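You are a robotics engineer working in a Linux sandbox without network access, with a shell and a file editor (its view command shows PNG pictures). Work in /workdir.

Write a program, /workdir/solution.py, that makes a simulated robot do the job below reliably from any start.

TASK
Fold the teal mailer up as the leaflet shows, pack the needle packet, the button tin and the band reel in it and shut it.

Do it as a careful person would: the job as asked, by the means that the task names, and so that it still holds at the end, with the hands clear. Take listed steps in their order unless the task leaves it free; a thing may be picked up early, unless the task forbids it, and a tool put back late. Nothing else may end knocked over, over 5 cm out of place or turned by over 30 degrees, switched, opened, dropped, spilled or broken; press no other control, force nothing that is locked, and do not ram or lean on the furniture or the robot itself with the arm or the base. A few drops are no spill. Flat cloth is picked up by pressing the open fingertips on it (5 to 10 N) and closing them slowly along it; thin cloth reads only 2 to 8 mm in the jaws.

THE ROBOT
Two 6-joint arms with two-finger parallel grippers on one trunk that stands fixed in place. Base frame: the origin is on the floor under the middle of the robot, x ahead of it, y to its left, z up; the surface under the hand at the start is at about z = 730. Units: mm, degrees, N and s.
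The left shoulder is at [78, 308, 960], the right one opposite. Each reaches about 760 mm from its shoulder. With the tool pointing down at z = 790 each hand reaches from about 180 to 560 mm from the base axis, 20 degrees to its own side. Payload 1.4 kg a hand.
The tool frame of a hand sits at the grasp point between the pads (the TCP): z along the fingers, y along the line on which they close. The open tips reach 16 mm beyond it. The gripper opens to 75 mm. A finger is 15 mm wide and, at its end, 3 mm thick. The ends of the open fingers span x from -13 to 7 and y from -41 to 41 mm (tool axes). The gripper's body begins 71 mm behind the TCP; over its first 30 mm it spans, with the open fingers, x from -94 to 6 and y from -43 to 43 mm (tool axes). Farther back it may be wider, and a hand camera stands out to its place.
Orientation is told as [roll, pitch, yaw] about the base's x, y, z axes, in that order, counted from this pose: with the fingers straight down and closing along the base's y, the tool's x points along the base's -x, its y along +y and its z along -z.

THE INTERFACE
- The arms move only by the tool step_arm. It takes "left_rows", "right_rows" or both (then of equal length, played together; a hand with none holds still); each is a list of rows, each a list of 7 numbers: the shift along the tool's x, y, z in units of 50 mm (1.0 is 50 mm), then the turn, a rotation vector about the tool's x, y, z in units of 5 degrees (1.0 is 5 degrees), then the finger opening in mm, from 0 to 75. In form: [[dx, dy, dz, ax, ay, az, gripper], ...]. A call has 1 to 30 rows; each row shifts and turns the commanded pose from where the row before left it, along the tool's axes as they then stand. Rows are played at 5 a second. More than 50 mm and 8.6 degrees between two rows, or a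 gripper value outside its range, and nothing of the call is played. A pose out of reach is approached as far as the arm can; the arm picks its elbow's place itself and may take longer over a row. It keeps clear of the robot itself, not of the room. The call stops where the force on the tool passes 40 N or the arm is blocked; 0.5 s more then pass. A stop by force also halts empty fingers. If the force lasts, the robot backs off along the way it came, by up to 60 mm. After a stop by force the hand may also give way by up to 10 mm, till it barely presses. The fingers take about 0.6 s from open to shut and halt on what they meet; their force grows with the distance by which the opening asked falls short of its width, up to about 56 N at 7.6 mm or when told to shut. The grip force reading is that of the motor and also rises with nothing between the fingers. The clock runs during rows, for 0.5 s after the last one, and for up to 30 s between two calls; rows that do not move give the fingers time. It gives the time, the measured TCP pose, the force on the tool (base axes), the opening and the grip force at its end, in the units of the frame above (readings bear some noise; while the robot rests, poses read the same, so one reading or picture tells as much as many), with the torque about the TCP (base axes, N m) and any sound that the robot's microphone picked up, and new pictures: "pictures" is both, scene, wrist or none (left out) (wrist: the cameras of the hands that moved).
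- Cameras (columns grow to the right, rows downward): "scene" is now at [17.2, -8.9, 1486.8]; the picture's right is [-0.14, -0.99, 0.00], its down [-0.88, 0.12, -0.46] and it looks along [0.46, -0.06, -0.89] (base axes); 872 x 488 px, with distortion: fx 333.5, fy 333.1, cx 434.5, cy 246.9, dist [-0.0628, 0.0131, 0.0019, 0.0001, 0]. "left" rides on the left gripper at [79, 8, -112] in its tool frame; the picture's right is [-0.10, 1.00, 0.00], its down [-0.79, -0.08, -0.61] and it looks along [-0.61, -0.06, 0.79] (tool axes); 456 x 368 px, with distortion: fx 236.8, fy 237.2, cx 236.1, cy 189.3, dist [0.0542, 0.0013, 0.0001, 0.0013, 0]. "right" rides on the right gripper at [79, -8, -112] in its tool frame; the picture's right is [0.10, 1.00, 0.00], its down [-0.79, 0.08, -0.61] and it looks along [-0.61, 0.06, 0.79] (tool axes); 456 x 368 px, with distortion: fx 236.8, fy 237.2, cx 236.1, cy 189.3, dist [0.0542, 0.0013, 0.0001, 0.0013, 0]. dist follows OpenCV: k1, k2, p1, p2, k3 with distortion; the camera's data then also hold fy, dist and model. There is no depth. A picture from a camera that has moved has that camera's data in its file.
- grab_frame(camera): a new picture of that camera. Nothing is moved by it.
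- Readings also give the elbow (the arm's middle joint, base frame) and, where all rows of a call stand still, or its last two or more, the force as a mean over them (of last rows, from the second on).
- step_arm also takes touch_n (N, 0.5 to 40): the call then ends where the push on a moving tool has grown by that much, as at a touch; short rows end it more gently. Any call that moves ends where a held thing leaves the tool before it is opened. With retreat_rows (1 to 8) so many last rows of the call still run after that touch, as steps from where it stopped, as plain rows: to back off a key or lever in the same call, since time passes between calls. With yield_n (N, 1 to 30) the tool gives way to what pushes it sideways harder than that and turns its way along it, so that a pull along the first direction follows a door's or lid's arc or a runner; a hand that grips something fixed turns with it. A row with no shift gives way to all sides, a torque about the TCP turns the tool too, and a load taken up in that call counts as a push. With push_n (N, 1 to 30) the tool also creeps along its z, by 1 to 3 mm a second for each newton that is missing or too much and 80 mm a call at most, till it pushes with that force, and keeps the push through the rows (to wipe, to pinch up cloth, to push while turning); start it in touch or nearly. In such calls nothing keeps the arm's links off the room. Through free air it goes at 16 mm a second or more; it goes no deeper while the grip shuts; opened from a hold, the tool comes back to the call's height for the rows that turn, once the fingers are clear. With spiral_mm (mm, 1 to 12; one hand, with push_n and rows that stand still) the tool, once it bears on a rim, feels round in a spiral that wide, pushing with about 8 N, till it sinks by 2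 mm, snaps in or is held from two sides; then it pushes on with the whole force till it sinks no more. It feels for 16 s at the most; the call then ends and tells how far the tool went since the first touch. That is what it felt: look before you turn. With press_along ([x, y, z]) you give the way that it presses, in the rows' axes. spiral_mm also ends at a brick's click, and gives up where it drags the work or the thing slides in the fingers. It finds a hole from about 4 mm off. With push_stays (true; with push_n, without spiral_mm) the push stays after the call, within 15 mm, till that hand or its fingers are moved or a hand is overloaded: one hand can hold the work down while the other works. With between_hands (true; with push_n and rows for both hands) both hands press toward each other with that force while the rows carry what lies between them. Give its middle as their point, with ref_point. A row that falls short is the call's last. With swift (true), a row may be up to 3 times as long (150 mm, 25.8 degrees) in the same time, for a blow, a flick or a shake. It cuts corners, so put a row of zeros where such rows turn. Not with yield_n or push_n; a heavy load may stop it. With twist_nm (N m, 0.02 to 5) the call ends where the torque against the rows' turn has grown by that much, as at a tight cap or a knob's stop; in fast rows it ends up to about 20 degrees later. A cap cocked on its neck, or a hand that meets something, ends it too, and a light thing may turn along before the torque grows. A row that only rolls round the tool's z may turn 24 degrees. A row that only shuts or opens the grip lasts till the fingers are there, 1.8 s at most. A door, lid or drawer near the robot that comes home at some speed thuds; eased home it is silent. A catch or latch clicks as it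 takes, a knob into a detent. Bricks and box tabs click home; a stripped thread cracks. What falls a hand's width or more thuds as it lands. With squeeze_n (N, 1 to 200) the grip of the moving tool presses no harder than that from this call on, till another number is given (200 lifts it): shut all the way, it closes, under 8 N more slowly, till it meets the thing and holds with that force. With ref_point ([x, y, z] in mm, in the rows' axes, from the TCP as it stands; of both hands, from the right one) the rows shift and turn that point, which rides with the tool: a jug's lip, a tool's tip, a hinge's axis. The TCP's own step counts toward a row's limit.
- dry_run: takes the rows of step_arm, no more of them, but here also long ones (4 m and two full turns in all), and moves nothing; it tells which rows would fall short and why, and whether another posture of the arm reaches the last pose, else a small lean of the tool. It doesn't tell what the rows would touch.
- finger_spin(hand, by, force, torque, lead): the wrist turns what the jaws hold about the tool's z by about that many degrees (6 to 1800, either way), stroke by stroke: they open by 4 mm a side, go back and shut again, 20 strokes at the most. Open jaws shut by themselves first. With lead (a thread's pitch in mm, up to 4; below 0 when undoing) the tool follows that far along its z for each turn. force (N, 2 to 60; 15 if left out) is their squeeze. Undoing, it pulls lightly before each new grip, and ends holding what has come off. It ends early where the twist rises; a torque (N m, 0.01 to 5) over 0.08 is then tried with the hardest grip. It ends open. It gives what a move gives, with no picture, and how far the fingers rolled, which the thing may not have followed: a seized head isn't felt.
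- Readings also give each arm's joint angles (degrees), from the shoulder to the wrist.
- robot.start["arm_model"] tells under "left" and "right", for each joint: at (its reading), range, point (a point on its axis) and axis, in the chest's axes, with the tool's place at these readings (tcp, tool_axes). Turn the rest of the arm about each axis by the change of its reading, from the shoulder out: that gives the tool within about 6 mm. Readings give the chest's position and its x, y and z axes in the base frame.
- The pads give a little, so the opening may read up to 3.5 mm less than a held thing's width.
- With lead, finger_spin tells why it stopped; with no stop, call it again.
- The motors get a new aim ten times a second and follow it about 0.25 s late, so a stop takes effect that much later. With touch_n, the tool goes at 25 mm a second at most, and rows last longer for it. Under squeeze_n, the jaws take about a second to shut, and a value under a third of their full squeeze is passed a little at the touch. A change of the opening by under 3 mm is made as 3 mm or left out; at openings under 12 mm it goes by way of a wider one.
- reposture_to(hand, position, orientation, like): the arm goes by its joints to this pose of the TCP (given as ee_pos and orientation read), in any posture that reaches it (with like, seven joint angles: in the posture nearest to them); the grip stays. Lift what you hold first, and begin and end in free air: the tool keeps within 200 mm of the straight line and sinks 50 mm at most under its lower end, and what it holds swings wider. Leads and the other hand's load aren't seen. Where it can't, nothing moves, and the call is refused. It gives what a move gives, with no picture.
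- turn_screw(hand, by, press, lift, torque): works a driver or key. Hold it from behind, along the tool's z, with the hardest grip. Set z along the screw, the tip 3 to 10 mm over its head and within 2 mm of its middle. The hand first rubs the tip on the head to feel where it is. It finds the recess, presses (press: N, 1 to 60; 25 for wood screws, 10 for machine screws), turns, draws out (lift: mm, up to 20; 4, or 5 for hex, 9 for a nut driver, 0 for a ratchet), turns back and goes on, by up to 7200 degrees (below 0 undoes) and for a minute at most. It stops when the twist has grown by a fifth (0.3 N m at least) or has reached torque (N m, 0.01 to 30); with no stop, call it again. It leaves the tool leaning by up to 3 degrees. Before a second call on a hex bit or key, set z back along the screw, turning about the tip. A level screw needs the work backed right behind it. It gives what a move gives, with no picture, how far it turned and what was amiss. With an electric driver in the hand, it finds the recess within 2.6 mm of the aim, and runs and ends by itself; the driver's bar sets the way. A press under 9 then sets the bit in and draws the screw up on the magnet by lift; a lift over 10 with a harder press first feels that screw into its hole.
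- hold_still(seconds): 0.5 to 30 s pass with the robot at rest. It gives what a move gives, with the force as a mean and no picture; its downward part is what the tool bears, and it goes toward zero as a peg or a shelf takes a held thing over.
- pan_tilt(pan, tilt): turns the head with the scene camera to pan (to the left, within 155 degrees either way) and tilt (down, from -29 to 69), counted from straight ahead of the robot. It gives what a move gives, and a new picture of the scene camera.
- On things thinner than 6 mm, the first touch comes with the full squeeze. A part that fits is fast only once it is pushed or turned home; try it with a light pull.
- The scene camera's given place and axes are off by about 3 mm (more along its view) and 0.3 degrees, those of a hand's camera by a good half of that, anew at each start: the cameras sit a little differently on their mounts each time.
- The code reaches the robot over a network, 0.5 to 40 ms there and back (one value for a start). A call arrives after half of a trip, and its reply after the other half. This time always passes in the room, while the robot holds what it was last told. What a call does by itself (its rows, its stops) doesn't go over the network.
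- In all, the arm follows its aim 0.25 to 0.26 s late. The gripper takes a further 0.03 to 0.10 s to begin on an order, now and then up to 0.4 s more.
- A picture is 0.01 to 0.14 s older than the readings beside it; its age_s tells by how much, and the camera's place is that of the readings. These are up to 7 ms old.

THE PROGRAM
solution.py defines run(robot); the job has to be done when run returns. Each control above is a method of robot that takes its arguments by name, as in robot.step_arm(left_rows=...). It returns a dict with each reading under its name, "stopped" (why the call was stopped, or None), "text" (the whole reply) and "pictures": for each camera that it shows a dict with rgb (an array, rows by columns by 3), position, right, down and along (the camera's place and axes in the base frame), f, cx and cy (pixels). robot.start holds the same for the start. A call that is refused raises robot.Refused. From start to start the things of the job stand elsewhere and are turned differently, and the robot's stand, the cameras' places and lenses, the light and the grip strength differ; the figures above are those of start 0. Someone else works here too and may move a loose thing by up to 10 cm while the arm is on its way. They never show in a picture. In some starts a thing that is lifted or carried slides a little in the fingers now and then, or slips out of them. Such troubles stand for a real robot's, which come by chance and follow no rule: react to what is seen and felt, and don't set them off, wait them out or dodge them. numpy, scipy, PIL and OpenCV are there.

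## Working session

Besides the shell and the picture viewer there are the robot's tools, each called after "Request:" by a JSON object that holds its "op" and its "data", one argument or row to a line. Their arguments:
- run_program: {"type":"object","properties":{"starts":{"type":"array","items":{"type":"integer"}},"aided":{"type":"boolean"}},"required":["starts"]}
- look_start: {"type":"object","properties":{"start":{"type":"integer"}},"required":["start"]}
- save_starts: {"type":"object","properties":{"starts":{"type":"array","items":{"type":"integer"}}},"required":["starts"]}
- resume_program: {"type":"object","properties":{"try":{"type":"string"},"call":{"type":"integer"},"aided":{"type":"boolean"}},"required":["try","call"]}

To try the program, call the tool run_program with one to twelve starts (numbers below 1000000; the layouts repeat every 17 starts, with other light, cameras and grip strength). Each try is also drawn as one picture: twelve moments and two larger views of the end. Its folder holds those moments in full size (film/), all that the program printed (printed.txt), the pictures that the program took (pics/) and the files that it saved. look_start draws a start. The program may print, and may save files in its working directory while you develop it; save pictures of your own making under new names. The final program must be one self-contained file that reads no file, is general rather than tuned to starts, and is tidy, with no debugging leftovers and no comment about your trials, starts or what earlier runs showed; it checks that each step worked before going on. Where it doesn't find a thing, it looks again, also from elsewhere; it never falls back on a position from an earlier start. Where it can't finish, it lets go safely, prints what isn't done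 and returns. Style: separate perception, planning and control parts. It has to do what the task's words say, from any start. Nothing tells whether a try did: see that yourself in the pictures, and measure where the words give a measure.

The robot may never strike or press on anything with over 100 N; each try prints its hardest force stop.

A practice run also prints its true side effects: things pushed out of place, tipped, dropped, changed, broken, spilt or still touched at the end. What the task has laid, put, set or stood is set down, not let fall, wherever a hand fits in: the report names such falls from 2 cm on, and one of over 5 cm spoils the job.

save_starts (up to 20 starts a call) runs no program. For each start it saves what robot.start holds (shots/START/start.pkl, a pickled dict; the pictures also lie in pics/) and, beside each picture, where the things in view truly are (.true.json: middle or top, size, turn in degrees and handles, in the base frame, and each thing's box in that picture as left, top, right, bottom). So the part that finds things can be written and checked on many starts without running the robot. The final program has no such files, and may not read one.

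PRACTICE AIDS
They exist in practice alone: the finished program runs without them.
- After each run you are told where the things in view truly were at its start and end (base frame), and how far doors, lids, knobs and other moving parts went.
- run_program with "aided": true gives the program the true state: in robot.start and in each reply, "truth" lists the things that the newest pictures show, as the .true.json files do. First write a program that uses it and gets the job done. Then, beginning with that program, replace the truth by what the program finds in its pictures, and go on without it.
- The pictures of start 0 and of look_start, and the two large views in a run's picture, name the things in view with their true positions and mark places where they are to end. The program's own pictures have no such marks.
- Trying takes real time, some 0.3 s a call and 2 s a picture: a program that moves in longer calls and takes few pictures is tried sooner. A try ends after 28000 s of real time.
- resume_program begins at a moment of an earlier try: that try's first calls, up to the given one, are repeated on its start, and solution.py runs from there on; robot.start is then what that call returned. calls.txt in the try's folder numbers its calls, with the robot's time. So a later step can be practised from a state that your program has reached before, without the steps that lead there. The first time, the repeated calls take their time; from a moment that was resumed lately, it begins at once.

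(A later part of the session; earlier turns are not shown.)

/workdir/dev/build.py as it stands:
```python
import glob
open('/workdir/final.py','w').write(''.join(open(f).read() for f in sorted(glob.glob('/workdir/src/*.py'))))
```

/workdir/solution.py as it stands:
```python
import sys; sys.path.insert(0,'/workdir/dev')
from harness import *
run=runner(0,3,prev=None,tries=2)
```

```bash
cd /workdir; wc -l src/*.py dev/*.py; cat dev/mk.sh; cat src/g_job.py
```

```text
   243 src/a_geometry.py
   319 src/b_perception.py
   114 src/b_things.py
    96 src/b_zcal.py
   217 src/c_control.py
   209 src/d_planning.py
   542 src/e_skills.py
    90 src/f_things.py
   266 src/g_job.py
   133 dev/bot2.py
    33 dev/box.py
    11 dev/brief.py
     2 dev/build.py
    32 dev/cal1.py
    28 dev/cal2.py
    30 dev/cal3.py
    22 dev/calposes.py
    12 dev/cam.py
    21 dev/coll.py
   278 dev/ex.py
    58 dev/fit0.py
    33 dev/fit1.py
    75 dev/harness.py
    96 dev/lib.py
     3 dev/outl.py
    19 dev/ov.py
    31 dev/rp.py
    48 dev/scan.py
    16 dev/sheet.py
    17 dev/show.py
    35 dev/stub.py
   106 dev/stub2.py
    11 dev/t1.py
    11 dev/t2.py
     9 dev/t3.py
    28 dev/t4.py
    13 dev/top.py
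  3307 total
#!/bin/bash
# mk.sh first last [prev] [tries]
cd /workdir; python3 dev/build.py
cat > solution.py <<F
import sys; sys.path.insert(0,'/workdir/dev')
from harness import *
run=runner($1,$2,prev=${3:-None},tries=${4:-None})
F
python3 -c "import solution" && echo built


# ------------------------------------------------------------------------------ the job

class Job:
    """The stages of the job.  Each one looks at what is there and may be begun again after a failure."""

    def __init__(self, rig):
        self.rig = rig
        self.sightings, self.blanks = [], []
        self.things, self.packed = [], []
        self.foot, self.lead = 900.0, RIGHT

    def stages(self):
        return [("find the mailer and calibrate the arms", self.survey),
                ("put the blank in place", self.place_blank),
                ("fold the back wall up", self.back_wall),
                ("fold the front wall up", self.front_wall),
                *[(f"fold the {NAME[side]} {wall} ear in", functools.partial(self.ear, side, wall))
                  for wall in ("front", "back") for side in SIDES],
                *[(f"roll the {NAME[side]} side wall over", functools.partial(self.side_wall, side)) for side in SIDES],
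                ("pack the needle packet", functools.partial(self.pack, "packet", 1)),
                *[("pack the tin and the reel", functools.partial(self.pack, "disc", count)) for count in (1, 2)],
                ("fold the tuck flap", self.tuck),
                *[(f"fold the {NAME[side]} wing", functools.partial(self.wing, side)) for side in SIDES],
                ("shut the lid", self.shut)]

    def find_blank(self):
        for pan in (0, 25, -25):
            self.rig.turn_head(pan)
            view = self.rig.view()
            blank = search_mailer(view, Mailer(x=400.0), range(-180, 180, 6), 300)
            blank = fit_mailer([view], blank, {"x": 20, "y": 20, "yaw": 10})[0]
            if agreement([view], blank)[1] > 0.6:
                self.rig.turn_head(0)
                self.rig.mailer, self.foot = blank, leaflet_foot(view, blank)
                return
        raise Failed("the flat mailer is nowhere to be seen")

    def survey(self):
        go_home(self.rig)
        self.find_blank()
        self.calibrate(8)

    def calibrate(self, count):
        """Show the flat blank to all three cameras and work out how the arms and cameras truly stand."""
        rig, number = self.rig, len(self.blanks)
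        views = [rig.view()]
        for side in SIDES:
            for flight in survey_poses(rig, side, self.foot, count, number):
                rig.fly(side, *flight, PAUSE, frame=ROOM)
                views.append(rig.view(side))
            go_home(rig, side)
        require(look(rig) < 4, "the mailer was moved while the arms were calibrated")
        sightings = [(number, view, *seen) for view in views for seen in [sight_blank(view, rig.mailer)] if seen]
        cameras = collections.Counter(view.shot.camera for _, view, *_ in sightings)
        require(cameras[HEAD] and min(cameras[LEFT], cameras[RIGHT]) >= count / 2, "too few pictures show the blank well")
        self.sightings += sightings
        calibration, self.blanks = rig.calibration.refined(self.sightings, self.blanks + [rig.mailer])
        rig.calibrate(calibration)
        rig.mailer = self.blanks[-1]

    def find_things(self):
        """Look for the things that are not packed yet; where one is missing, look from elsewhere."""
        rig, found = self.rig, []
        wanted = collections.Counter(disc=2, packet=1) - collections.Counter(thing.kind for thing in self.packed)
        grid = np.meshgrid(np.arange(150.0, 760, 2), np.arange(-620.0, 520, 2), indexing="ij")

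        def note(view):
            for thing in [*find_discs(view, grid), find_packet(view, grid)]:
                known = thing is None or any(norm(thing.place[:2] - other.place[:2]) < 35 for other in found + self.packed)
                if not known and sum(other.kind == thing.kind for other in found) < wanted[thing.kind]:
                    found.append(thing)
            return len(found) == sum(wanted.values())

        go_home(rig)
        complete = note(rig.view())
        for side, (ahead, heading) in itertools.product(SIDES, ((330, 40), (430, 0), (300, -50))):
            if not complete:
                rig.fly(side, To(at(side, 310, ahead, 150), aim(side, heading, 5)), PAUSE, frame=ROOM)
                complete = note(rig.view(side)) or note(rig.view())
                go_home(rig, side)
        require(complete, "not all of the things are to be seen")
        self.things = found

    def clear_floor(self, polygons):
        """Park the things that lie on this part of the table."""
        floor = Floor(polygons)
        self.find_things()
        for index, thing in enumerate(self.things):
            if floor.room(thing.place) < thing.radius + 3:
                self.things[index] = park(self.rig, thing, self.things[:index] + self.things[index + 1:], floor) or thing
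                go_home(self.rig)

    def place_blank(self):
        """Clear the table and slide the blank to where one hand can get under its lid."""
        rig = self.rig
        go_home(rig)
        look(rig)
        self.lead = RIGHT if wrap(rig.mailer.yaw + 90) < 0 else LEFT
        goal = self.first_place()
        self.clear_floor(swept(rig.mailer, goal) + WORK_ZONE)
        for _ in range(8):
            look(rig)
            if apart(rig.mailer, goal) < 14:
                break
            steps = (between(rig.mailer, goal, min(1, most / apart(rig.mailer, goal))) for most in (150, 90, 50))
            step, plan = next(((step, plan) for step in steps for plan in [plan_drag(rig, step, self.foot)] if plan),
                              (None, None))
            require(plan, "the hands cannot reach the blank to slide it")
            drag(rig, step, plan)
        require(apart(rig.mailer, goal) < 25, "the blank does not follow the fingers")
        self.clear_floor(WORK_ZONE)
        if len(self.blanks) < 2:
            look(rig)
            self.calibrate(6)

    def first_place(self):
        return Mailer(x=float(np.clip(self.foot - 285, 312, 338)), y=-5.0 * self.lead, yaw=-90.0 - 30 * self.lead)

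    def back_wall(self):
        rig, side = self.rig, self.lead
        look(rig, wall_angles("back"))
        if rig.mailer["back"] < 13:
            if apart(rig.mailer, self.first_place()) > 25:
                self.place_blank()
            start_back_wall(rig, side)
            require(rig.mailer["back"] > 13, "the back crease did not take")
        for until in (148, 151):
            if rig.mailer["back"] < 83:
                finish_back_wall(rig, side, until)
        require(rig.mailer["back"] > 81, "the back wall does not stay upright")

    def front_wall(self):
        rig = self.rig
        look(rig, "back", "lid", wall_angles("front"))
        for until in (146, 149, 152):
            if rig.mailer["front"] < 85:
                raise_front_wall(rig, self.lead, Mailer(x=437.0, yaw=-90.0), until)
        require(rig.mailer["front"] > 83, "the front wall does not stay upright")

    def put_box_in_place(self):
        rig = self.rig
        if apart(rig.mailer, WORK_POSE) > 30:
            side, front = RIGHT if rig.mailer["y"] < 0 else LEFT, rig.mailer["front"]
            let_go_of_card(rig, side, 36, hold_front_wall(rig, side))
            expect(rig, {"front": front})
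            stand_by(rig)

    def fold_till(self, done, creases, hold, fold, strengths, trouble):
        """While one hand holds the mailer, fold with the other, more strongly each time, till it is seen done."""
        rig = self.rig
        inspect(rig, *creases)
        for strength in strengths:
            if done():
                return
            side, grip = hold
            if grip is not hold_front_wall:
                self.put_box_in_place()
            way_out = grip(rig, side)
            fold(rig, -side, strength)
            let_go_of_card(rig, side, 42, way_out)
            inspect(rig, *creases)
        require(done(), trouble)

    def ear(self, side, wall):
        name = part(side, wall + " ear")
        grip = hold_front_wall if wall == "front" else functools.partial(hold_lid, back=86)
        self.fold_till(lambda: self.rig.mailer[name] > 79, ("back", "front", angles(name, -45, 110)), (-side, grip),
                       lambda rig, side, until: fold_ear(rig, side, wall, until), (143, 149, 155),
                       f"the {name} does not stay in")

    def side_wall(self, side):
        def latched():
            return all(abs(self.rig.mailer[name] - angle) < 15 for name, angle in flap_folds(side, *LATCHED).items())

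        self.fold_till(latched, ("back", "front", flap_angles(side)), (-side, functools.partial(hold_lid, back=90)),
                       lambda rig, side, _: roll_flap(rig, side), range(3), f"the {NAME[side]} side wall does not latch")

    def take_stock(self):
        """Find the three things, and tell those in the box from those on the table."""
        self.packed = []
        self.find_things()
        look(self.rig)
        self.packed = [thing for thing in self.things if (np.abs(self.rig.mailer.local(thing.place)[:2]) < [85, 53]).all()]
        self.things = [thing for thing in self.things if not any(thing is other for other in self.packed)]

    def pack(self, kind, count):
        """Pack things of this kind till so many of them are in the box."""
        rig = self.rig
        for _ in range(3):
            self.take_stock()
            if sum(thing.kind == kind for thing in self.packed) >= count:
                return
            self.put_box_in_place()
            thing = next(thing for thing in self.things if thing.kind == kind)
            others = [other for other in self.things if other is not thing]
            taken = [np.sign(rig.mailer.local(other.place)[0]) for other in self.packed if other.kind == "disc"]
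            plan = plan_packing(rig, thing, others, [side for side in SIDES if side not in taken])
            if plan:
                pack(rig, thing, others, plan)
            else:
                require(park(rig, thing, others, Floor(BOX_ZONE)), f"the {kind} is out of reach")
        raise Failed(f"the {kind} is not in the box")

    def tuck(self):
        self.fold_till(lambda: self.rig.mailer["tuck"] > 48, ("lid", angles("tuck", -10, 100)),
                       (LEFT, functools.partial(hold_lid, back=90, x=60, y=165, tilt=70)), fold_tuck, (108, 116),
                       "the tuck flap does not stay folded")

    def wing(self, side):
        name = part(side, "wing")
        self.fold_till(lambda: self.rig.mailer[name] > 89, ("lid", "tuck", angles(name, -15, 110)),
                       (-side, functools.partial(hold_tuck, force=5)), fold_wing, (155, 161, 166),
                       f"the {name} does not stay square")

    def shut(self):
        rig = self.rig
        scan = [{"lid": lid, "tuck": tuck} for lid in np.arange(-7, 92, 3.5) for tuck in ((62, 75) if lid < 65 else (70, 90))]
        inspect(rig, scan)
        for _ in range(3):
            if rig.mailer["lid"] < 87:
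                self.put_box_in_place()
                shut_lid(rig, LEFT)
                inspect(rig, scan)
        require(rig.mailer["lid"] > 85, "the lid does not stay shut")
        go_home(rig)


def withdraw(rig):
    """Let go, and take both hands away from the work."""
    rig.move({side: [To(force=NO_FORCE)] for side in SIDES})
    rig.move({side: [To(opening=min(75, arm.gap + 25) if arm.opening < arm.gap + 1 else arm.opening), PAUSE, PAUSE]
              for side, arm in rig.arms.items()}, squeeze_n=200)
    for side in SIDES:
        tip, axes = rig.tip(side, goal=True, frame=ROOM)
        for way_out in (-axes[:, 2] * 70 + Z * 20, -axes[:, 2] * 40 + Z * 20, Z * 60):
            try:
                rig.go(side, To(tip + way_out * (tip[2] < 215)), frame=ROOM)
                break
            except Failed:
                continue
    go_home(rig)


def attempt(rig, stage, tries=4):
    """Run a stage; after a failure take the hands away and begin it again."""
    for left in reversed(range(tries)):
        try:
            return stage()
        except Failed as trouble:
            print(f"{trouble}; {'trying again' if left else 'giving up'}")
            withdraw(rig)
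    raise Failed("no try is left")


def run(robot):
    job = Job(Rig(robot))
    stages = job.stages()
    for number, (_, stage) in enumerate(stages):
        try:
            attempt(job.rig, stage)
        except (Failed, robot.Refused) as trouble:
            print(f"Stopped: {trouble}. Not done: " + "; ".join(name for name, _ in stages[number:]))
            return
    print("The mailer is folded, packed and shut.")
```

```bash
cd /workdir; cat src/e_skills.py
```

```text
# ------------------------------------------------------------------------------- skills

def look(rig, *creases, cameras=(HEAD,)):
    """Find the mailer anew; gives how far it lay from where it was believed.

    The creases that are given by name are fitted too, and those given by a scan are sought through it.
    """
    views = [rig.view(camera) for camera in cameras]
    before = rig.mailer
    seen = locate_mailer(views, before, [crease for crease in creases if isinstance(crease, str)],
                         [crease for crease in creases if not isinstance(crease, str)])
    count, share = agreement(views, seen)
    if count < 25 or share < 0.35:
        raise Failed("the mailer is not seen well enough")
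    rig.mailer = seen
    return apart(before, seen)


def expect(rig, changes):
    rig.mailer = rig.mailer.but(changes)


def require(condition, trouble):
    if not condition:
        raise Failed(trouble)


def lower_finger(axes):
    return -int(np.sign(axes[2, 1]))


def go_home(rig, *sides):
    rig.move({side: [home(side)] for side in sides or SIDES}, frame=ROOM, step=35.0, by_joints=True)


def approach(rig, side, way, *creases, finger=0):
    """Fly to a waypoint by the mailer (`way` gives it), and follow if the mailer has been moved meanwhile."""
    for _ in range(3):
        rig.fly(side, way(), finger=finger)
        moved = look(rig, *creases)
        require(moved < 45, "the mailer has been moved")
        if moved < 8:
            return


def press_down(rig, side, spot, axes, opening, force):
    """Hold the flat card down with the fingertips."""
    approach(rig, side, lambda: To(spot + Z * 50, axes, opening, NO_FORCE))
    rig.go(side, To(spot + Z * 10, axes), To(spot + Z * 2), To(force=-Z * force), step=12.0)


def lift_off(rig, side, height=50):
    rig.go(side, To(force=NO_FORCE), To(rig.tip(side, goal=True)[0] + Z * height))


def shut_on_card(rig, side):
    rig.go(side, To(opening=0))
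    require(0.3 < rig.arms[side].gap < 7, f"the {NAME[side]} hand did not get hold of the card")


def let_go_of_card(rig, side, opening, way_out):
    """Ease the push, open, and back off by `way_out`."""
    tip, _ = rig.tip(side, goal=True)
    rig.go(side, To(force=NO_FORCE))
    rig.go(side, To(opening=opening), PAUSE, PAUSE, To(tip + way_out))


def drag(rig, goal, plan):
    """Slide the flat blank over the table under one fingertip of each hand."""
    start, press = rig.mailer, 6.0
    poses = [between(start, goal, 1.04 * share) for share in np.linspace(0, 1, 2 + int(apart(start, goal) / 12))]
    tracks = {side: [ROOM.local(pose.world(point)) for pose in poses] for side, (point, _) in plan.items()}
    rig.move({side: [To(tracks[side][0] + Z * 50, plan[side][1], 0)] for side in plan},
             frame=ROOM, step=35.0, by_joints=True)
    if look(rig) > 15:
        return
    rig.move({side: [To(track[0] + Z * 8), To(track[0] + Z), To(force=-Z * press)] for side, track in tracks.items()},
             frame=ROOM, step=12.0)
    pulls = {side: (track[-1] - track[0]) / max(10.0, norm(track[-1] - track[0])) * 0.45 * (press + 2)
             for side, track in tracks.items()}
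    rig.move({side: [To(force=pulls[side] - Z * press), *[To(spot + Z) for spot in track[1:]], To(force=-Z * press)]
              for side, track in tracks.items()}, frame=ROOM, step=30.0)
    rig.move({side: [To(force=NO_FORCE), To(track[-1] + Z * 50)] for side, track in tracks.items()}, frame=ROOM)
    rig.mailer = goal


def lid_track(side, angle):
    """The lower finger under the side edge of the lid, with the back wall at this angle."""
    tip = on({"back": angle}, "back", side * np.interp(angle, [0, 16, 60], [66, 60, 55]),
             np.interp(angle, [90, 140], [230, 224]), np.interp(angle, [0, 16, 60, 90], [3, 6, 5, 2]))
    axes = aim(side, np.interp(angle, [45, 90], [90, 120]), np.interp(angle, [0, 15, 45, 100, 143], [45, 55, 58, 55, 40]),
               np.interp(angle, [0, 45, 100, 143], [90, 55, 40, 55]))
    return To(tip, axes, np.interp(angle, [0, 45, 90], [75, 65, 60]), NO_FORCE)


def swing_lid(rig, side, *stations):
    rig.go(side, *[lid_track(side, angle) for angle in stations], finger=lower_finger(lid_track(side, 0).axes), step=25.0)


def work_under_edge(rig, side, edge):
    """Press a fingertip against the card's cut edge, raise it by friction and rock the tip in under it."""
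    inward = at(side, -1, 0, 0)

    def axes(tilt, pitch, yaw):
        R = aim(side, 90, tilt, 90)
        return rot(np.cross(R[:, 0], inward) * yaw) @ rot(np.cross(R[:, 0], -Z) * pitch) @ R

    finger = lower_finger(axes(12, 0, 0))
    rig.fly(side, To(edge - inward * 12 + Z * 40, axes(12, 0, -8), 75), finger=finger)
    look(rig, cameras=(HEAD, side))
    for step, *path in (
            (8, To(edge - inward * 10 + Z * 8), To(edge - inward * 10, force=-Z)),
            (4, To(edge - inward, force=inward - Z), To(force=3.5 * inward - Z)),
            (2, To(force=3.5 * inward), To(edge - inward + Z * 7)),
            (20, To(axes=axes(12, 22, -8)), To(axes=axes(12, 22, 12)), To(axes=axes(35, 22, 12))),
            (4, To(edge + inward * 8 + Z * 7, axes(45, 10, 5), force=2 * inward))):
        rig.go(side, *path, finger=finger, step=step)


def start_back_wall(rig, side):
    """Get under the flat lid and bend the back crease so far that the lid stays off the table."""
    rig.fly(side, To(at(side, 110, 230, 100), aim(side, 70, 15, 70), 75))
    press_down(rig, -side, at(-side, 10, 5, 3), aim(-side, 80, 35), 70, 22)
    work_under_edge(rig, side, at(side, 76.5, 234, 0))
    swing_lid(rig, side, 4, 8, 12, 16)
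    look(rig, angles("back", 0, 25))
    require(rig.mailer["back"] > 6, "the finger did not get under the lid")
    swing_lid(rig, side, 25, 35, 45, 55, 55, 45, 35, 25, 14)
    lift_off(rig, -side, 30)
    rig.go(-side, To(at(-side, 172, 0, 50), aim(-side, 70, 38)))
    rig.go(side, To(lid_track(side, 14).tip + at(side, 60, 0, 0)), finger=lower_finger(lid_track(side, 0).axes))
    look(rig, angles("back", 0, 50))


def press_wall_over(rig, side, wall, x, finger, until):
    """Press a wall that leans far inward down by force till it is at this angle, and give its crease time."""
    outward = 1 if wall == "back" else -1
    push = unit([0, -0.35 * outward, -1])

    def way(angle, force):
        return To(on({wall: angle}, wall, x, outward * 104, 3), force=push * force)

    rig.go(side, way(141, 5), finger=finger, trim=0)
    for force in (10, 13, 16, 19, 22, 25, 26):
        rig.go(side, way(until + 0.5, force), finger=finger, trim=0)
        _, y, z = rig.tip(side, finger)[0]
        if np.degrees(np.arctan2(z - HALF_CARD, outward * y - 54)) > until:
            break
    rig.go(side, way(until - 1.5, 5), finger=finger, trim=0)
    rig.wait(8)


def finish_back_wall(rig, side, until):
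    """Swing the lid over the base, then press the back wall itself so far that it springs back to upright."""
    finger = lower_finger(lid_track(side, 0).axes)
    if rig.mailer["back"] < 70:
        entry = lid_track(side, max(12, rig.mailer["back"] - 13))
        rig.fly(side, entry._replace(tip=entry.tip + at(side, 60, 0, 0)), finger=finger)
    press_down(rig, -side, at(-side, 178, 0, 3), aim(-side, 80, 45), 72, 20)
    if rig.mailer["back"] < 70:
        swing_lid(rig, side, *np.arange(max(12, rig.mailer["back"] - 13), 131, 10), 140)
        rig.wait(5)
        swing_lid(rig, side, 130, 120, 110, 100, 90, 76)
        rig.go(side, To(lid_track(side, 76).tip + at(side, 100, 0, 0)), finger=finger)
        look(rig, "lid", angles("back", 0, 100))
        require(rig.mailer["back"] > 66, "the back wall did not come up")

    def behind(angle, out=4, x=-20):
        return on({"back": angle}, "back", side * x, 106, out)

    def sweep(force, *stations, **options):
        rig.go(side, *[To(behind(a), force=(behind(a, 0) - behind(a, 1)) * force) for a in stations], step=25.0, **options)

    rig.fly(side, To(behind(70, 25, 160) + Z * 50, aim(side, 135, 67, 70), 0))
    rig.go(side, To(behind(70, 25, 100)), To(behind(70, 15)), step=25.0)
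    sweep(1.5, 75, 85, 95)
    sweep(2.5, 105, 115, trim=0.6)
    sweep(3, 125, 135, trim=0.6)
    press_wall_over(rig, side, "back", side * -20, 0, until)
    sweep(0, 135, 120, 105, 90, 75)
    rig.go(side, To(behind(70, 25, 100)), To(behind(70, 25, 160) + Z * 50), step=25.0)
    lift_off(rig, -side)
    look(rig, "lid", wall_angles("back"))


def take_by_tuck(rig, side):
    """Pinch the side edge of the upright tuck flap; gives the waypoint of that hold."""
    def hold(back):
        return To(on({"back": back}, "back", side * 56, 238), rot(X * (back - 90)) @ aim(side, 90, 75))

    def lean():
        return rig.mailer["back"] + 0.66 * rig.mailer["lid"]

    approach(rig, side, lambda: To(hold(lean()).tip + at(side, 70, 0, 20), hold(lean()).axes, 70, NO_FORCE), "back", "lid")
    rig.go(side, hold(lean()), step=25.0)
    shut_on_card(rig, side)
    rig.go(side, hold(79))
    expect(rig, {"back": 79})
    return hold(79)


def slide_held(rig, side, goal, lift):
    """Slide the mailer, which this hand holds, to the goal."""
    start, (tip, axes) = rig.mailer, rig.tip(side, goal=True)
    poses = [between(start, goal, share) for share in np.linspace(0, 1, 2 + int(apart(start, goal) / 14))]
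    rig.go(side, *[To(start.local(pose.world(tip)) + Z * lift, start.axes.T @ pose.axes @ axes) for pose in poses], step=25.0)
    rig.mailer = poses[-1]


def front_axes(side, tilt):
    return aim(side, 0, tilt, -90) @ rot(Y * -20)


def raise_front_wall(rig, side, goal, until):
    """This hand puts the mailer in place and holds it; the other gets under the front wall and folds it over."""
    folder, finger = -side, lower_finger(front_axes(-side, 45))

    def sweep(x, force, *stations, **options):
        rig.go(folder, *[To(on({"front": a}, "front", folder * x, -np.interp(a, [20, 50], [99, 104]),
                               np.interp(a, [0, 20, 60], [3, 8, 3])),
                            front_axes(folder, np.interp(a, [0, 20, 90, 140], [45, 46, 45, 35])),
                            np.interp(a, [0, 60, 140], [75, 70, 40]), rot(X * -a) @ Z * force) for a in stations],
               finger=finger, step=25.0, **options)

    rig.fly(folder, To(at(folder, 190, -40, 110), aim(folder, 60, 30), 75))
    flat, back = rig.mailer["front"] < 25, rig.mailer["back"]
    if flat or apart(rig.mailer, goal) > 25:
        take_by_tuck(rig, side)
        slide_held(rig, side, goal, 1)
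        look(rig, "back")
        tip, axes = rig.tip(side, goal=True)
        if flat:
            rig.fly(folder, To(at(folder, 120, -120, 90), aim(folder, 30, 25, -40)),
                    To(at(folder, 52, -140, 40), front_axes(folder, 45)), finger=finger)
            rig.go(side, To(tip + Z * 50, rot(X * -7) @ axes))
            rig.go(folder, To(at(folder, 52, -138, 10)), To(at(folder, 50, -104, 10)), finger=finger, step=10.0)
            rig.move({side: [To(tip + Z * 25), To(tip, axes)],
                      folder: [To(at(folder, 50, -100, 9)), To(at(folder, 50, -98, 8))]}, {folder: finger}, step=10.0)
        rig.go(side, To(opening=70), PAUSE, To(tip + at(side, 40, 0, 0), rot(X * -3) @ aim(side, 90, 66)))
        expect(rig, {"back": back})
    rig.go(side, To(at(side, 150, 35, 170), aim(side, 85, 55)), To(at(side, 150, 0, 120), aim(side, 85, 48), 54))
    if flat:
        rig.go(side, To(at(side, 35, 0, 53), aim(side, 84, 45)), step=35.0)
        rig.go(side, To(at(side, 35, 0, 13)), To(at(side, 35, 0, 5)), To(force=-Z * 22), step=12.0)
        look(rig, "back", angles("front", 0, 20))
        sweep(50, 4, 20)
        for angle in (35, 50, 65, 80, 92):
            sweep(50, 4, angle - 7, angle, trim=0.6)
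        sweep(50, 1, 80, 65, 50)
        sweep(50, 0, 35)
        lift_off(rig, side, 30)
        look(rig, "back", angles("front", 0, 70))
        require(rig.mailer["front"] > 20, "the finger did not get under the front wall")
    else:
        rig.fly(folder, To(at(folder, 120, -120, 90), aim(folder, 30, 25, -40)),
                To(at(folder, 52, -150, 50), front_axes(folder, 45)), finger=finger)
    rig.go(side, To(at(side, 175, 0, 53), aim(side, 72, 37), 72), step=35.0)
    press_down(rig, side, at(side, 175, 0, 3), aim(side, 72, 37), 72, 22)
    sweep(-35, 0, rig.mailer["front"] - 14)
    sweep(-35, 1.5, *[a for a in (35, 50, 65, 80) if a > rig.mailer["front"]], 86)
    for angle in (92, 107, 122, 137):
        sweep(-35, 3.5, angle - 6, angle, trim=0.6)
    press_wall_over(rig, folder, "front", folder * -30, finger, until)
    sweep(-35, 1, 130, 110, 90)
    sweep(-35, 0, 70)
    rig.go(folder, To(at(folder, -20, -110, 90)), To(at(folder, 120, -100, 120), aim(folder, 45, 30, 30)),
           To(at(folder, 200, -60, 130)), step=30.0)
    lift_off(rig, side, 70)
    look(rig, "back", wall_angles("front"))


WORK_POSE = Mailer(x=412.0, yaw=-90.0)


def stand_by(rig, *sides):
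    """Hands beside the mailer, out of the head camera's way and with their own cameras on it."""
    rig.move({side: [To(at(side, 250, -25, 135), aim(side, 75, 42), 75, NO_FORCE)] for side in sides or SIDES},
             step=35.0, by_joints=True)


def inspect(rig, *creases):
    stand_by(rig)
    look(rig, *creases, cameras=(HEAD, LEFT, RIGHT))


def hold_front_wall(rig, side):
    """Pinch the front wall, slide the mailer to its working place and press it down there."""
    spot, axes = at(side, 35, -55, 26), aim(side, 90, 32)
    approach(rig, side, lambda: To(spot + at(side, 35, -3, 70), axes, 40))
    rig.go(side, To(spot - Y * 2), step=15.0)
    shut_on_card(rig, side)
    if apart(rig.mailer, WORK_POSE) > 12:
        slide_held(rig, side, WORK_POSE, 2)
    rig.go(side, To(spot, axes, force=-Z * 8))
    expect(rig, {"front": 90})
    look(rig, "back")
    return at(side, 35, -3, 70)


def hold_lid(rig, side, back, x=48, y=192, tilt=60):
    """Pinch the upright lid through its wing, set the back wall to this angle and press the mailer down."""
    def way(angle):
        return To(on({"back": angle}, "back", side * x, y), rot(X * (angle - 90)) @ aim(side, 90, tilt))

    def before():
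        tip, axes = way(rig.mailer["back"] + 0.5 * rig.mailer["lid"])[:2]
        return To(tip - axes[:, 2] * (163 - x), axes, 75)

    approach(rig, side, before, "back")
    rig.go(side, way(rig.mailer["back"] + 0.5 * rig.mailer["lid"]))
    shut_on_card(rig, side)
    rig.go(side, way(back), To(force=-Z * 8), step=10.0)
    expect(rig, {"back": back + 1, "lid": 0})
    look(rig, "back")
    return -way(back).axes[:, 2] * (163 - x)


EAR_AIMS = {"front": [(45, 45, 120), (45, 40, 120), (75, 30, 150), (105, 35, 180)],
            "back": [(105, 45, 120), (85, 45, 120), (75, 48, 120), (72, 52, 120)]}


def fold_ear(rig, side, wall, until):
    """Push an ear so far into the box that it springs back to stand along the side."""
    name, end = part(side, wall + " ear"), 1 if wall == "back" else -1

    def way(angle, force=0.0):
        folds = {**rig.mailer.folds, name: angle}
        tip, inside = (on(folds, name, side * 127, end * np.interp(angle, [60, 143], [86, 77]), out) for out in (5, 4))
        axes = aim(side, *[np.interp(angle, [-10, 45, 90, 143], column) for column in zip(*EAR_AIMS[wall])])
        return To(tip, axes, 0, (inside - tip) * force)

    start = rig.mailer[name] - 15
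    entry = way(start)
    rig.fly(side, entry._replace(tip=at(side, 190, entry.tip[1], 80)))
    rig.go(side, To(entry.tip + at(side, 35, 0, 0)), entry)
    for index, angle in enumerate(np.linspace(start, until, 1 + int((until - start) / 21))[1:]):
        rig.go(side, way(angle - 10, 1.5), way(angle, 1.5), trim=0.6 if index else None)
    rig.wait(8)
    level = way(until).tip[2]
    rig.go(side, *[way(angle)._replace(tip=np.r_[way(angle).tip[:2], level]) for angle in (125, 105, 85, 70)],
           To(way(70).tip + at(side, 40, 0, 0)), To(way(70).tip + at(side, 80, -10, 35)))
    expect(rig, {name: 85})


def flap_axes(side, roll):
    return aim(side, 0, np.interp(roll, [0, 30, 90, 150], [10, 12, 28, 35]), 0,
               np.interp(roll, [0, 45, 90, 130, 180, 210], [50, 52, 42, 25, 8, 0]))


def flap_way(side, roll):
    """The inner finger on a side flap that is rolled up this far; the other finger stays outside the wall."""
    folds = flap_folds(side, *np.clip(roll - np.array([0, 90, 180]), 0, 90))
    x, out = np.interp(roll, [35, 83, 190, 240], [205, 178, 178, 200]), np.interp(roll, [20, 60, 90], [10, 4, 3])
    tip, inside = (on(folds, part(side, "inner"), side * x, -5, out - deeper) for deeper in (0, 1))
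    return To(tip, flap_axes(side, roll), np.clip(100 - side * tip[0], 0, 75) * (roll > 100),
              (inside - tip) * np.interp(roll, [30, 85, 110, 180, 190, 240], [0.5, 1.5, 5, 6, 7, 3]))


def get_under_flap(rig, side):
    """The holding hand tips the mailer so that this hand's fingers can go under the flat side flap."""
    tip, axes = rig.tip(-side, goal=True)
    pivot = at(-side, 93, 0, 0)

    def tipped(share):
        turn = rot(Y * -side * 12 * share)
        return To(pivot + turn @ (tip - pivot) + Z * 12 * share, turn @ axes, force=NO_FORCE)

    rig.fly(side, To(at(side, 235, -5, 80), flap_axes(side, 0), 0))
    rig.go(side, To(at(side, 255, -5, 45)))
    rig.go(-side, *map(tipped, (0, 0.25, 0.5, 0.75, 1)))
    rig.go(side, To(at(side, 245, -5, 20)), To(at(side, 203, -5, 16)))
    rig.move({-side: [tipped(0.66), tipped(0.33), tipped(0), To(force=-Z * 10)],
              side: [To(at(side, 202, -5, 26)), To(at(side, 200, -5, 36)), To(flap_way(side, 25).tip)]})


def catch_flap(rig, side):
    """Straddle a side flap that was rolled and has sprung back, and stand its outer wall up."""
    name = part(side, "outer")

    def way(angle, force):
        tip, inside = (on({name: angle}, name, side * 133, -5, out) for out in (3, 2))
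        return To(tip, aim(side, 0, np.interp(angle, [45, 90], [12, 28]), 0, np.interp(angle, [45, 90], [55, 35])),
                  75, (inside - tip) * force)

    entry = way(max(25, rig.mailer[name] - 15), 0)
    rig.fly(side, entry._replace(tip=entry.tip + at(side, 60, 0, 20)), finger=-side)
    rig.go(side, To(entry.tip + at(side, 30, 0, 0)), entry, way(60, 2), way(75, 3), way(90, 4),
           To(axes=flap_axes(side, 230), opening=50), finger=-side)


def roll_flap(rig, side):
    """Raise a side flap, roll it over the ears and latch it."""
    outer, top = rig.mailer[part(side, "outer")], rig.mailer[part(side, "top")]
    stretches = [(83, 90), (105, 120, 135), (150, 165, 180), (190, 200), (210, 220), (230, 240)]
    if top > 30:
        catch_flap(rig, side)
        stretches = stretches[-1:]
    else:
        if outer < 25:
            get_under_flap(rig, side)
        else:
            entry = flap_way(side, outer - 12)
            rig.fly(side, To(entry.tip + at(side, 70, 0, 0), entry.axes, 0))
            rig.go(side, entry)
        rig.go(side, *[flap_way(side, roll) for roll in (45, 55, 65, 75)], finger=side)
    for stretch in stretches:
        rig.go(side, *[flap_way(side, roll) for roll in stretch], finger=side, trim=0.5)
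    latch_flap(rig, side)


def latch_flap(rig, side):
    """Squeeze the double wall and push it down till its tabs click into the base."""
    def way(opening, height, force=0):
        return To(at(side, 94.5 - opening / 2, -5, height), flap_axes(side, 270), opening, -Z * force)

    clicks = rig.clicks
    rig.go(side, way(36, 16, 3), way(36, 15), step=8.0)
    closing = [way(opening, 15 + 0.8 * (36 - opening)) for opening in range(33, 11, -3)]
    for _ in range(4):
        rig.go(side, *closing, way(9, 38), PAUSE, PAUSE, PAUSE)
        rig.go(side, way(9, 22, 8), PAUSE, step=4.0)
        rig.go(side, way(9, rig.tip(side)[0][2]))
        if rig.clicks > clicks:
            expect(rig, flap_folds(side, *LATCHED))
            break
        closing = [way(15, 20), way(15, 30)]
    rig.go(side, To(opening=36), PAUSE, To(at(side, 89.5, -35, 95)))


def tuck_grip(rig, side, angle):
    folds = {**rig.mailer.folds, "tuck": angle}
    return To(on(folds, "tuck", side * 50, 248), rot(X * (angle + rig.mailer["lid"])) @ aim(side, 90, 68))


def hold_tuck(rig, side, force):
    """Pinch the side edge of the tuck flap and press down."""
    def before():
        tip, axes = tuck_grip(rig, side, rig.mailer["tuck"])[:2]
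        return To(tip - axes[:, 2] * 70, axes, 50)

    approach(rig, side, before, "lid", "tuck")
    rig.go(side, tuck_grip(rig, side, rig.mailer["tuck"]))
    shut_on_card(rig, side)
    rig.go(side, To(force=-Z * force))
    return -rig.tip(side, goal=True)[1][:, 2] * 75


def fold_tuck(rig, side, until):
    """Turn the tuck flap over in a pinch as far as the wrist goes, then press it on with the upper finger."""
    def way(angle, force):
        tip, inside = (on({**rig.mailer.folds, "tuck": angle}, "tuck", side * 52, 262, out) for out in (3, 2))
        return To(tip, opening=40, force=(inside - tip) * force)

    hold_tuck(rig, side, 0)
    rig.go(side, *[tuck_grip(rig, side, angle) for angle in np.linspace(rig.mailer["tuck"], 66, 5)[1:]])
    upper = -lower_finger(tuck_grip(rig, side, 66).axes)
    rig.go(side, way(68, 3), PAUSE, PAUSE, finger=upper)
    for angle in (82, 96, until):
        rig.go(side, way(angle - 7, 4), way(angle, 4), finger=upper, trim=0.6)
    rig.wait(8)
    tip, axes = way(45, 0).tip, rig.tip(side, goal=True)[1]
    rig.go(side, way(85, 0), way(65, 0), way(45, 0), To(tip - axes[:, 2] * 80), finger=upper)
    expect(rig, {"tuck": 62})


WING_AIMS = [(95, 57, 120), (78, 57, 120), (62, 58, 120), (60, 60, 120), (60, 63, 120)]


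def fold_wing(rig, side, until):
    """Push a wing of the lid so far in that it springs back to square, with the force that it proves to take."""
    name = part(side, "wing")

    def way(angle, force=0.0):
        tip, inside = (on({**rig.mailer.folds, name: angle}, name, side * 121, 166, out) for out in (5, 4))
        axes = aim(side, *[np.interp(angle, [-10, 45, 90, 125, 155], column) for column in zip(*WING_AIMS)])
        return To(tip, rot(X * rig.mailer["lid"]) @ axes, 0, (inside - tip) * force)

    angle, force = rig.mailer[name] - 5, 2.0
    entry = way(angle - 15)
    rig.fly(side, entry._replace(tip=entry.tip + at(side, 55, 0, 10)))
    rig.go(side, entry)
    arc = {a: way(a).tip for a in np.arange(-40, 180, 0.5)}
    for _ in range(16):
        ahead = min(angle + 22, until)
        rig.go(side, way((angle + ahead) / 2, force), way(ahead, force))
        tip = rig.tip(side)[0]
        angle = min(arc, key=lambda a: norm(arc[a] - tip))
        force = np.clip(rig.push(side) @ way(angle, 1).force, 0, 8)
        if angle > until - 2:
            break
    rig.wait(8)
    rig.go(side, *map(way, (130, 110, 90, 70)), To(way(70).tip + at(side, 60, 0, 10)))
    expect(rig, {name: 90})


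def shut_lid(rig, side):
    """Straddle the lid's front corner, squeeze the tuck flap in, lower it behind the front wall and press the lid home.

    The other hand backs the box meanwhile.
    """
    def axes(turn, tilt=30):
        return rot(X * turn) @ aim(side, 90, tilt)

    def corner(lid, tuck, reach):
        folds = {**rig.mailer.folds, "lid": lid, "tuck": tuck}
        return on(folds, "tuck", -side * 15, 221.5 + reach, 1.5), on(folds, "lid", -side * 15, 221.5 - reach, 1.5)

    def on_tuck(lid, tuck, reach, turn, force):
        return To(corner(lid, tuck, reach)[0], axes(turn, np.interp(lid, [0, 50], [42, 30])), 75, force)

    def astride(lid, tuck, reach, force):
        near, far = corner(lid, tuck, reach)
        _, y, z = far - near
        return on_tuck(lid, tuck, reach, np.degrees(np.arctan2(z, y)), force)._replace(opening=min(75, norm(far - near)))

    def on_lid(lid, reach, turn, opening, force):
        return To(corner(lid, 90, reach)[1], axes(turn), opening, force)

    rear = int(np.sign(axes(0)[1, 1]))
    lid, tuck = rig.mailer["lid"], rig.mailer["tuck"]
    first = on_tuck(lid, tuck, np.interp(lid, [10, 40], [16, 30]), -8, NO_FORCE)
    approach(rig, side, lambda: first._replace(tip=first.tip + at(side, 40, 0, 55)), finger=-rear)
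    rig.go(side, To(first.tip + Z * 25), To(first.tip + Z * 3), finger=-rear)
    if lid < 30:
        rig.go(side, *[on_tuck(*way) for way in ((10, 68, 16, -8, (0, -1, -3)), (22, 68, 18, -10, (0, -0.7, -3)),
                                                 (34, 70, 24, -14, (0, 0, -3))) if way[0] > lid], finger=-rear)
    rig.fly(-side, To(at(-side, 150, 30, 90), aim(-side, 90, 50, 70), 0), To(at(-side, 125, 72, 55), aim(-side, 108, 48, 100)))
    rig.go(-side, To(at(-side, 25, 72, 42)), To(at(-side, 25, 59, 48)))
    for lid, tuck, reach in ((42, 72, 38), (46, 85, 42), (48, 100, 43), (50, 115, 43), (57, 115, 42), (64, 113, 41)):
        push = np.interp(tuck, [70, 115], [0.3, 3.3])
        rig.move({side: [astride(lid, tuck, reach, (0, push, -2.8)), PAUSE], -side: [To(force=-Y * 0.6 * push)]},
                 {side: -rear}, trim=0.6)
    rig.go(-side, To(at(-side, 25, 75, 45), force=NO_FORCE), To(at(-side, 135, 80, 55)))
    rig.go(side, on_lid(60, 52, 33, 47, -Z * 2), on_lid(68, 50, 36, 47, -Z * 2), finger=rear, trim=0.6)
    rig.go(side, on_lid(70, 48, 12, 47, -Z * 3), finger=rear, trim=0)
    rig.go(side, on_lid(76, 45, 0, 60, -Z * 4), on_lid(82, 40, -8, 60, -Z * 5), on_lid(90, 35, -12, 60, -Z * 10), PAUSE, finger=rear)
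    rig.wait(8)
    lift_off(rig, side, 60)
    rig.go(-side, To(at(-side, 170, 60, 90)))
    expect(rig, {"lid": 90, "tuck": 88})
```

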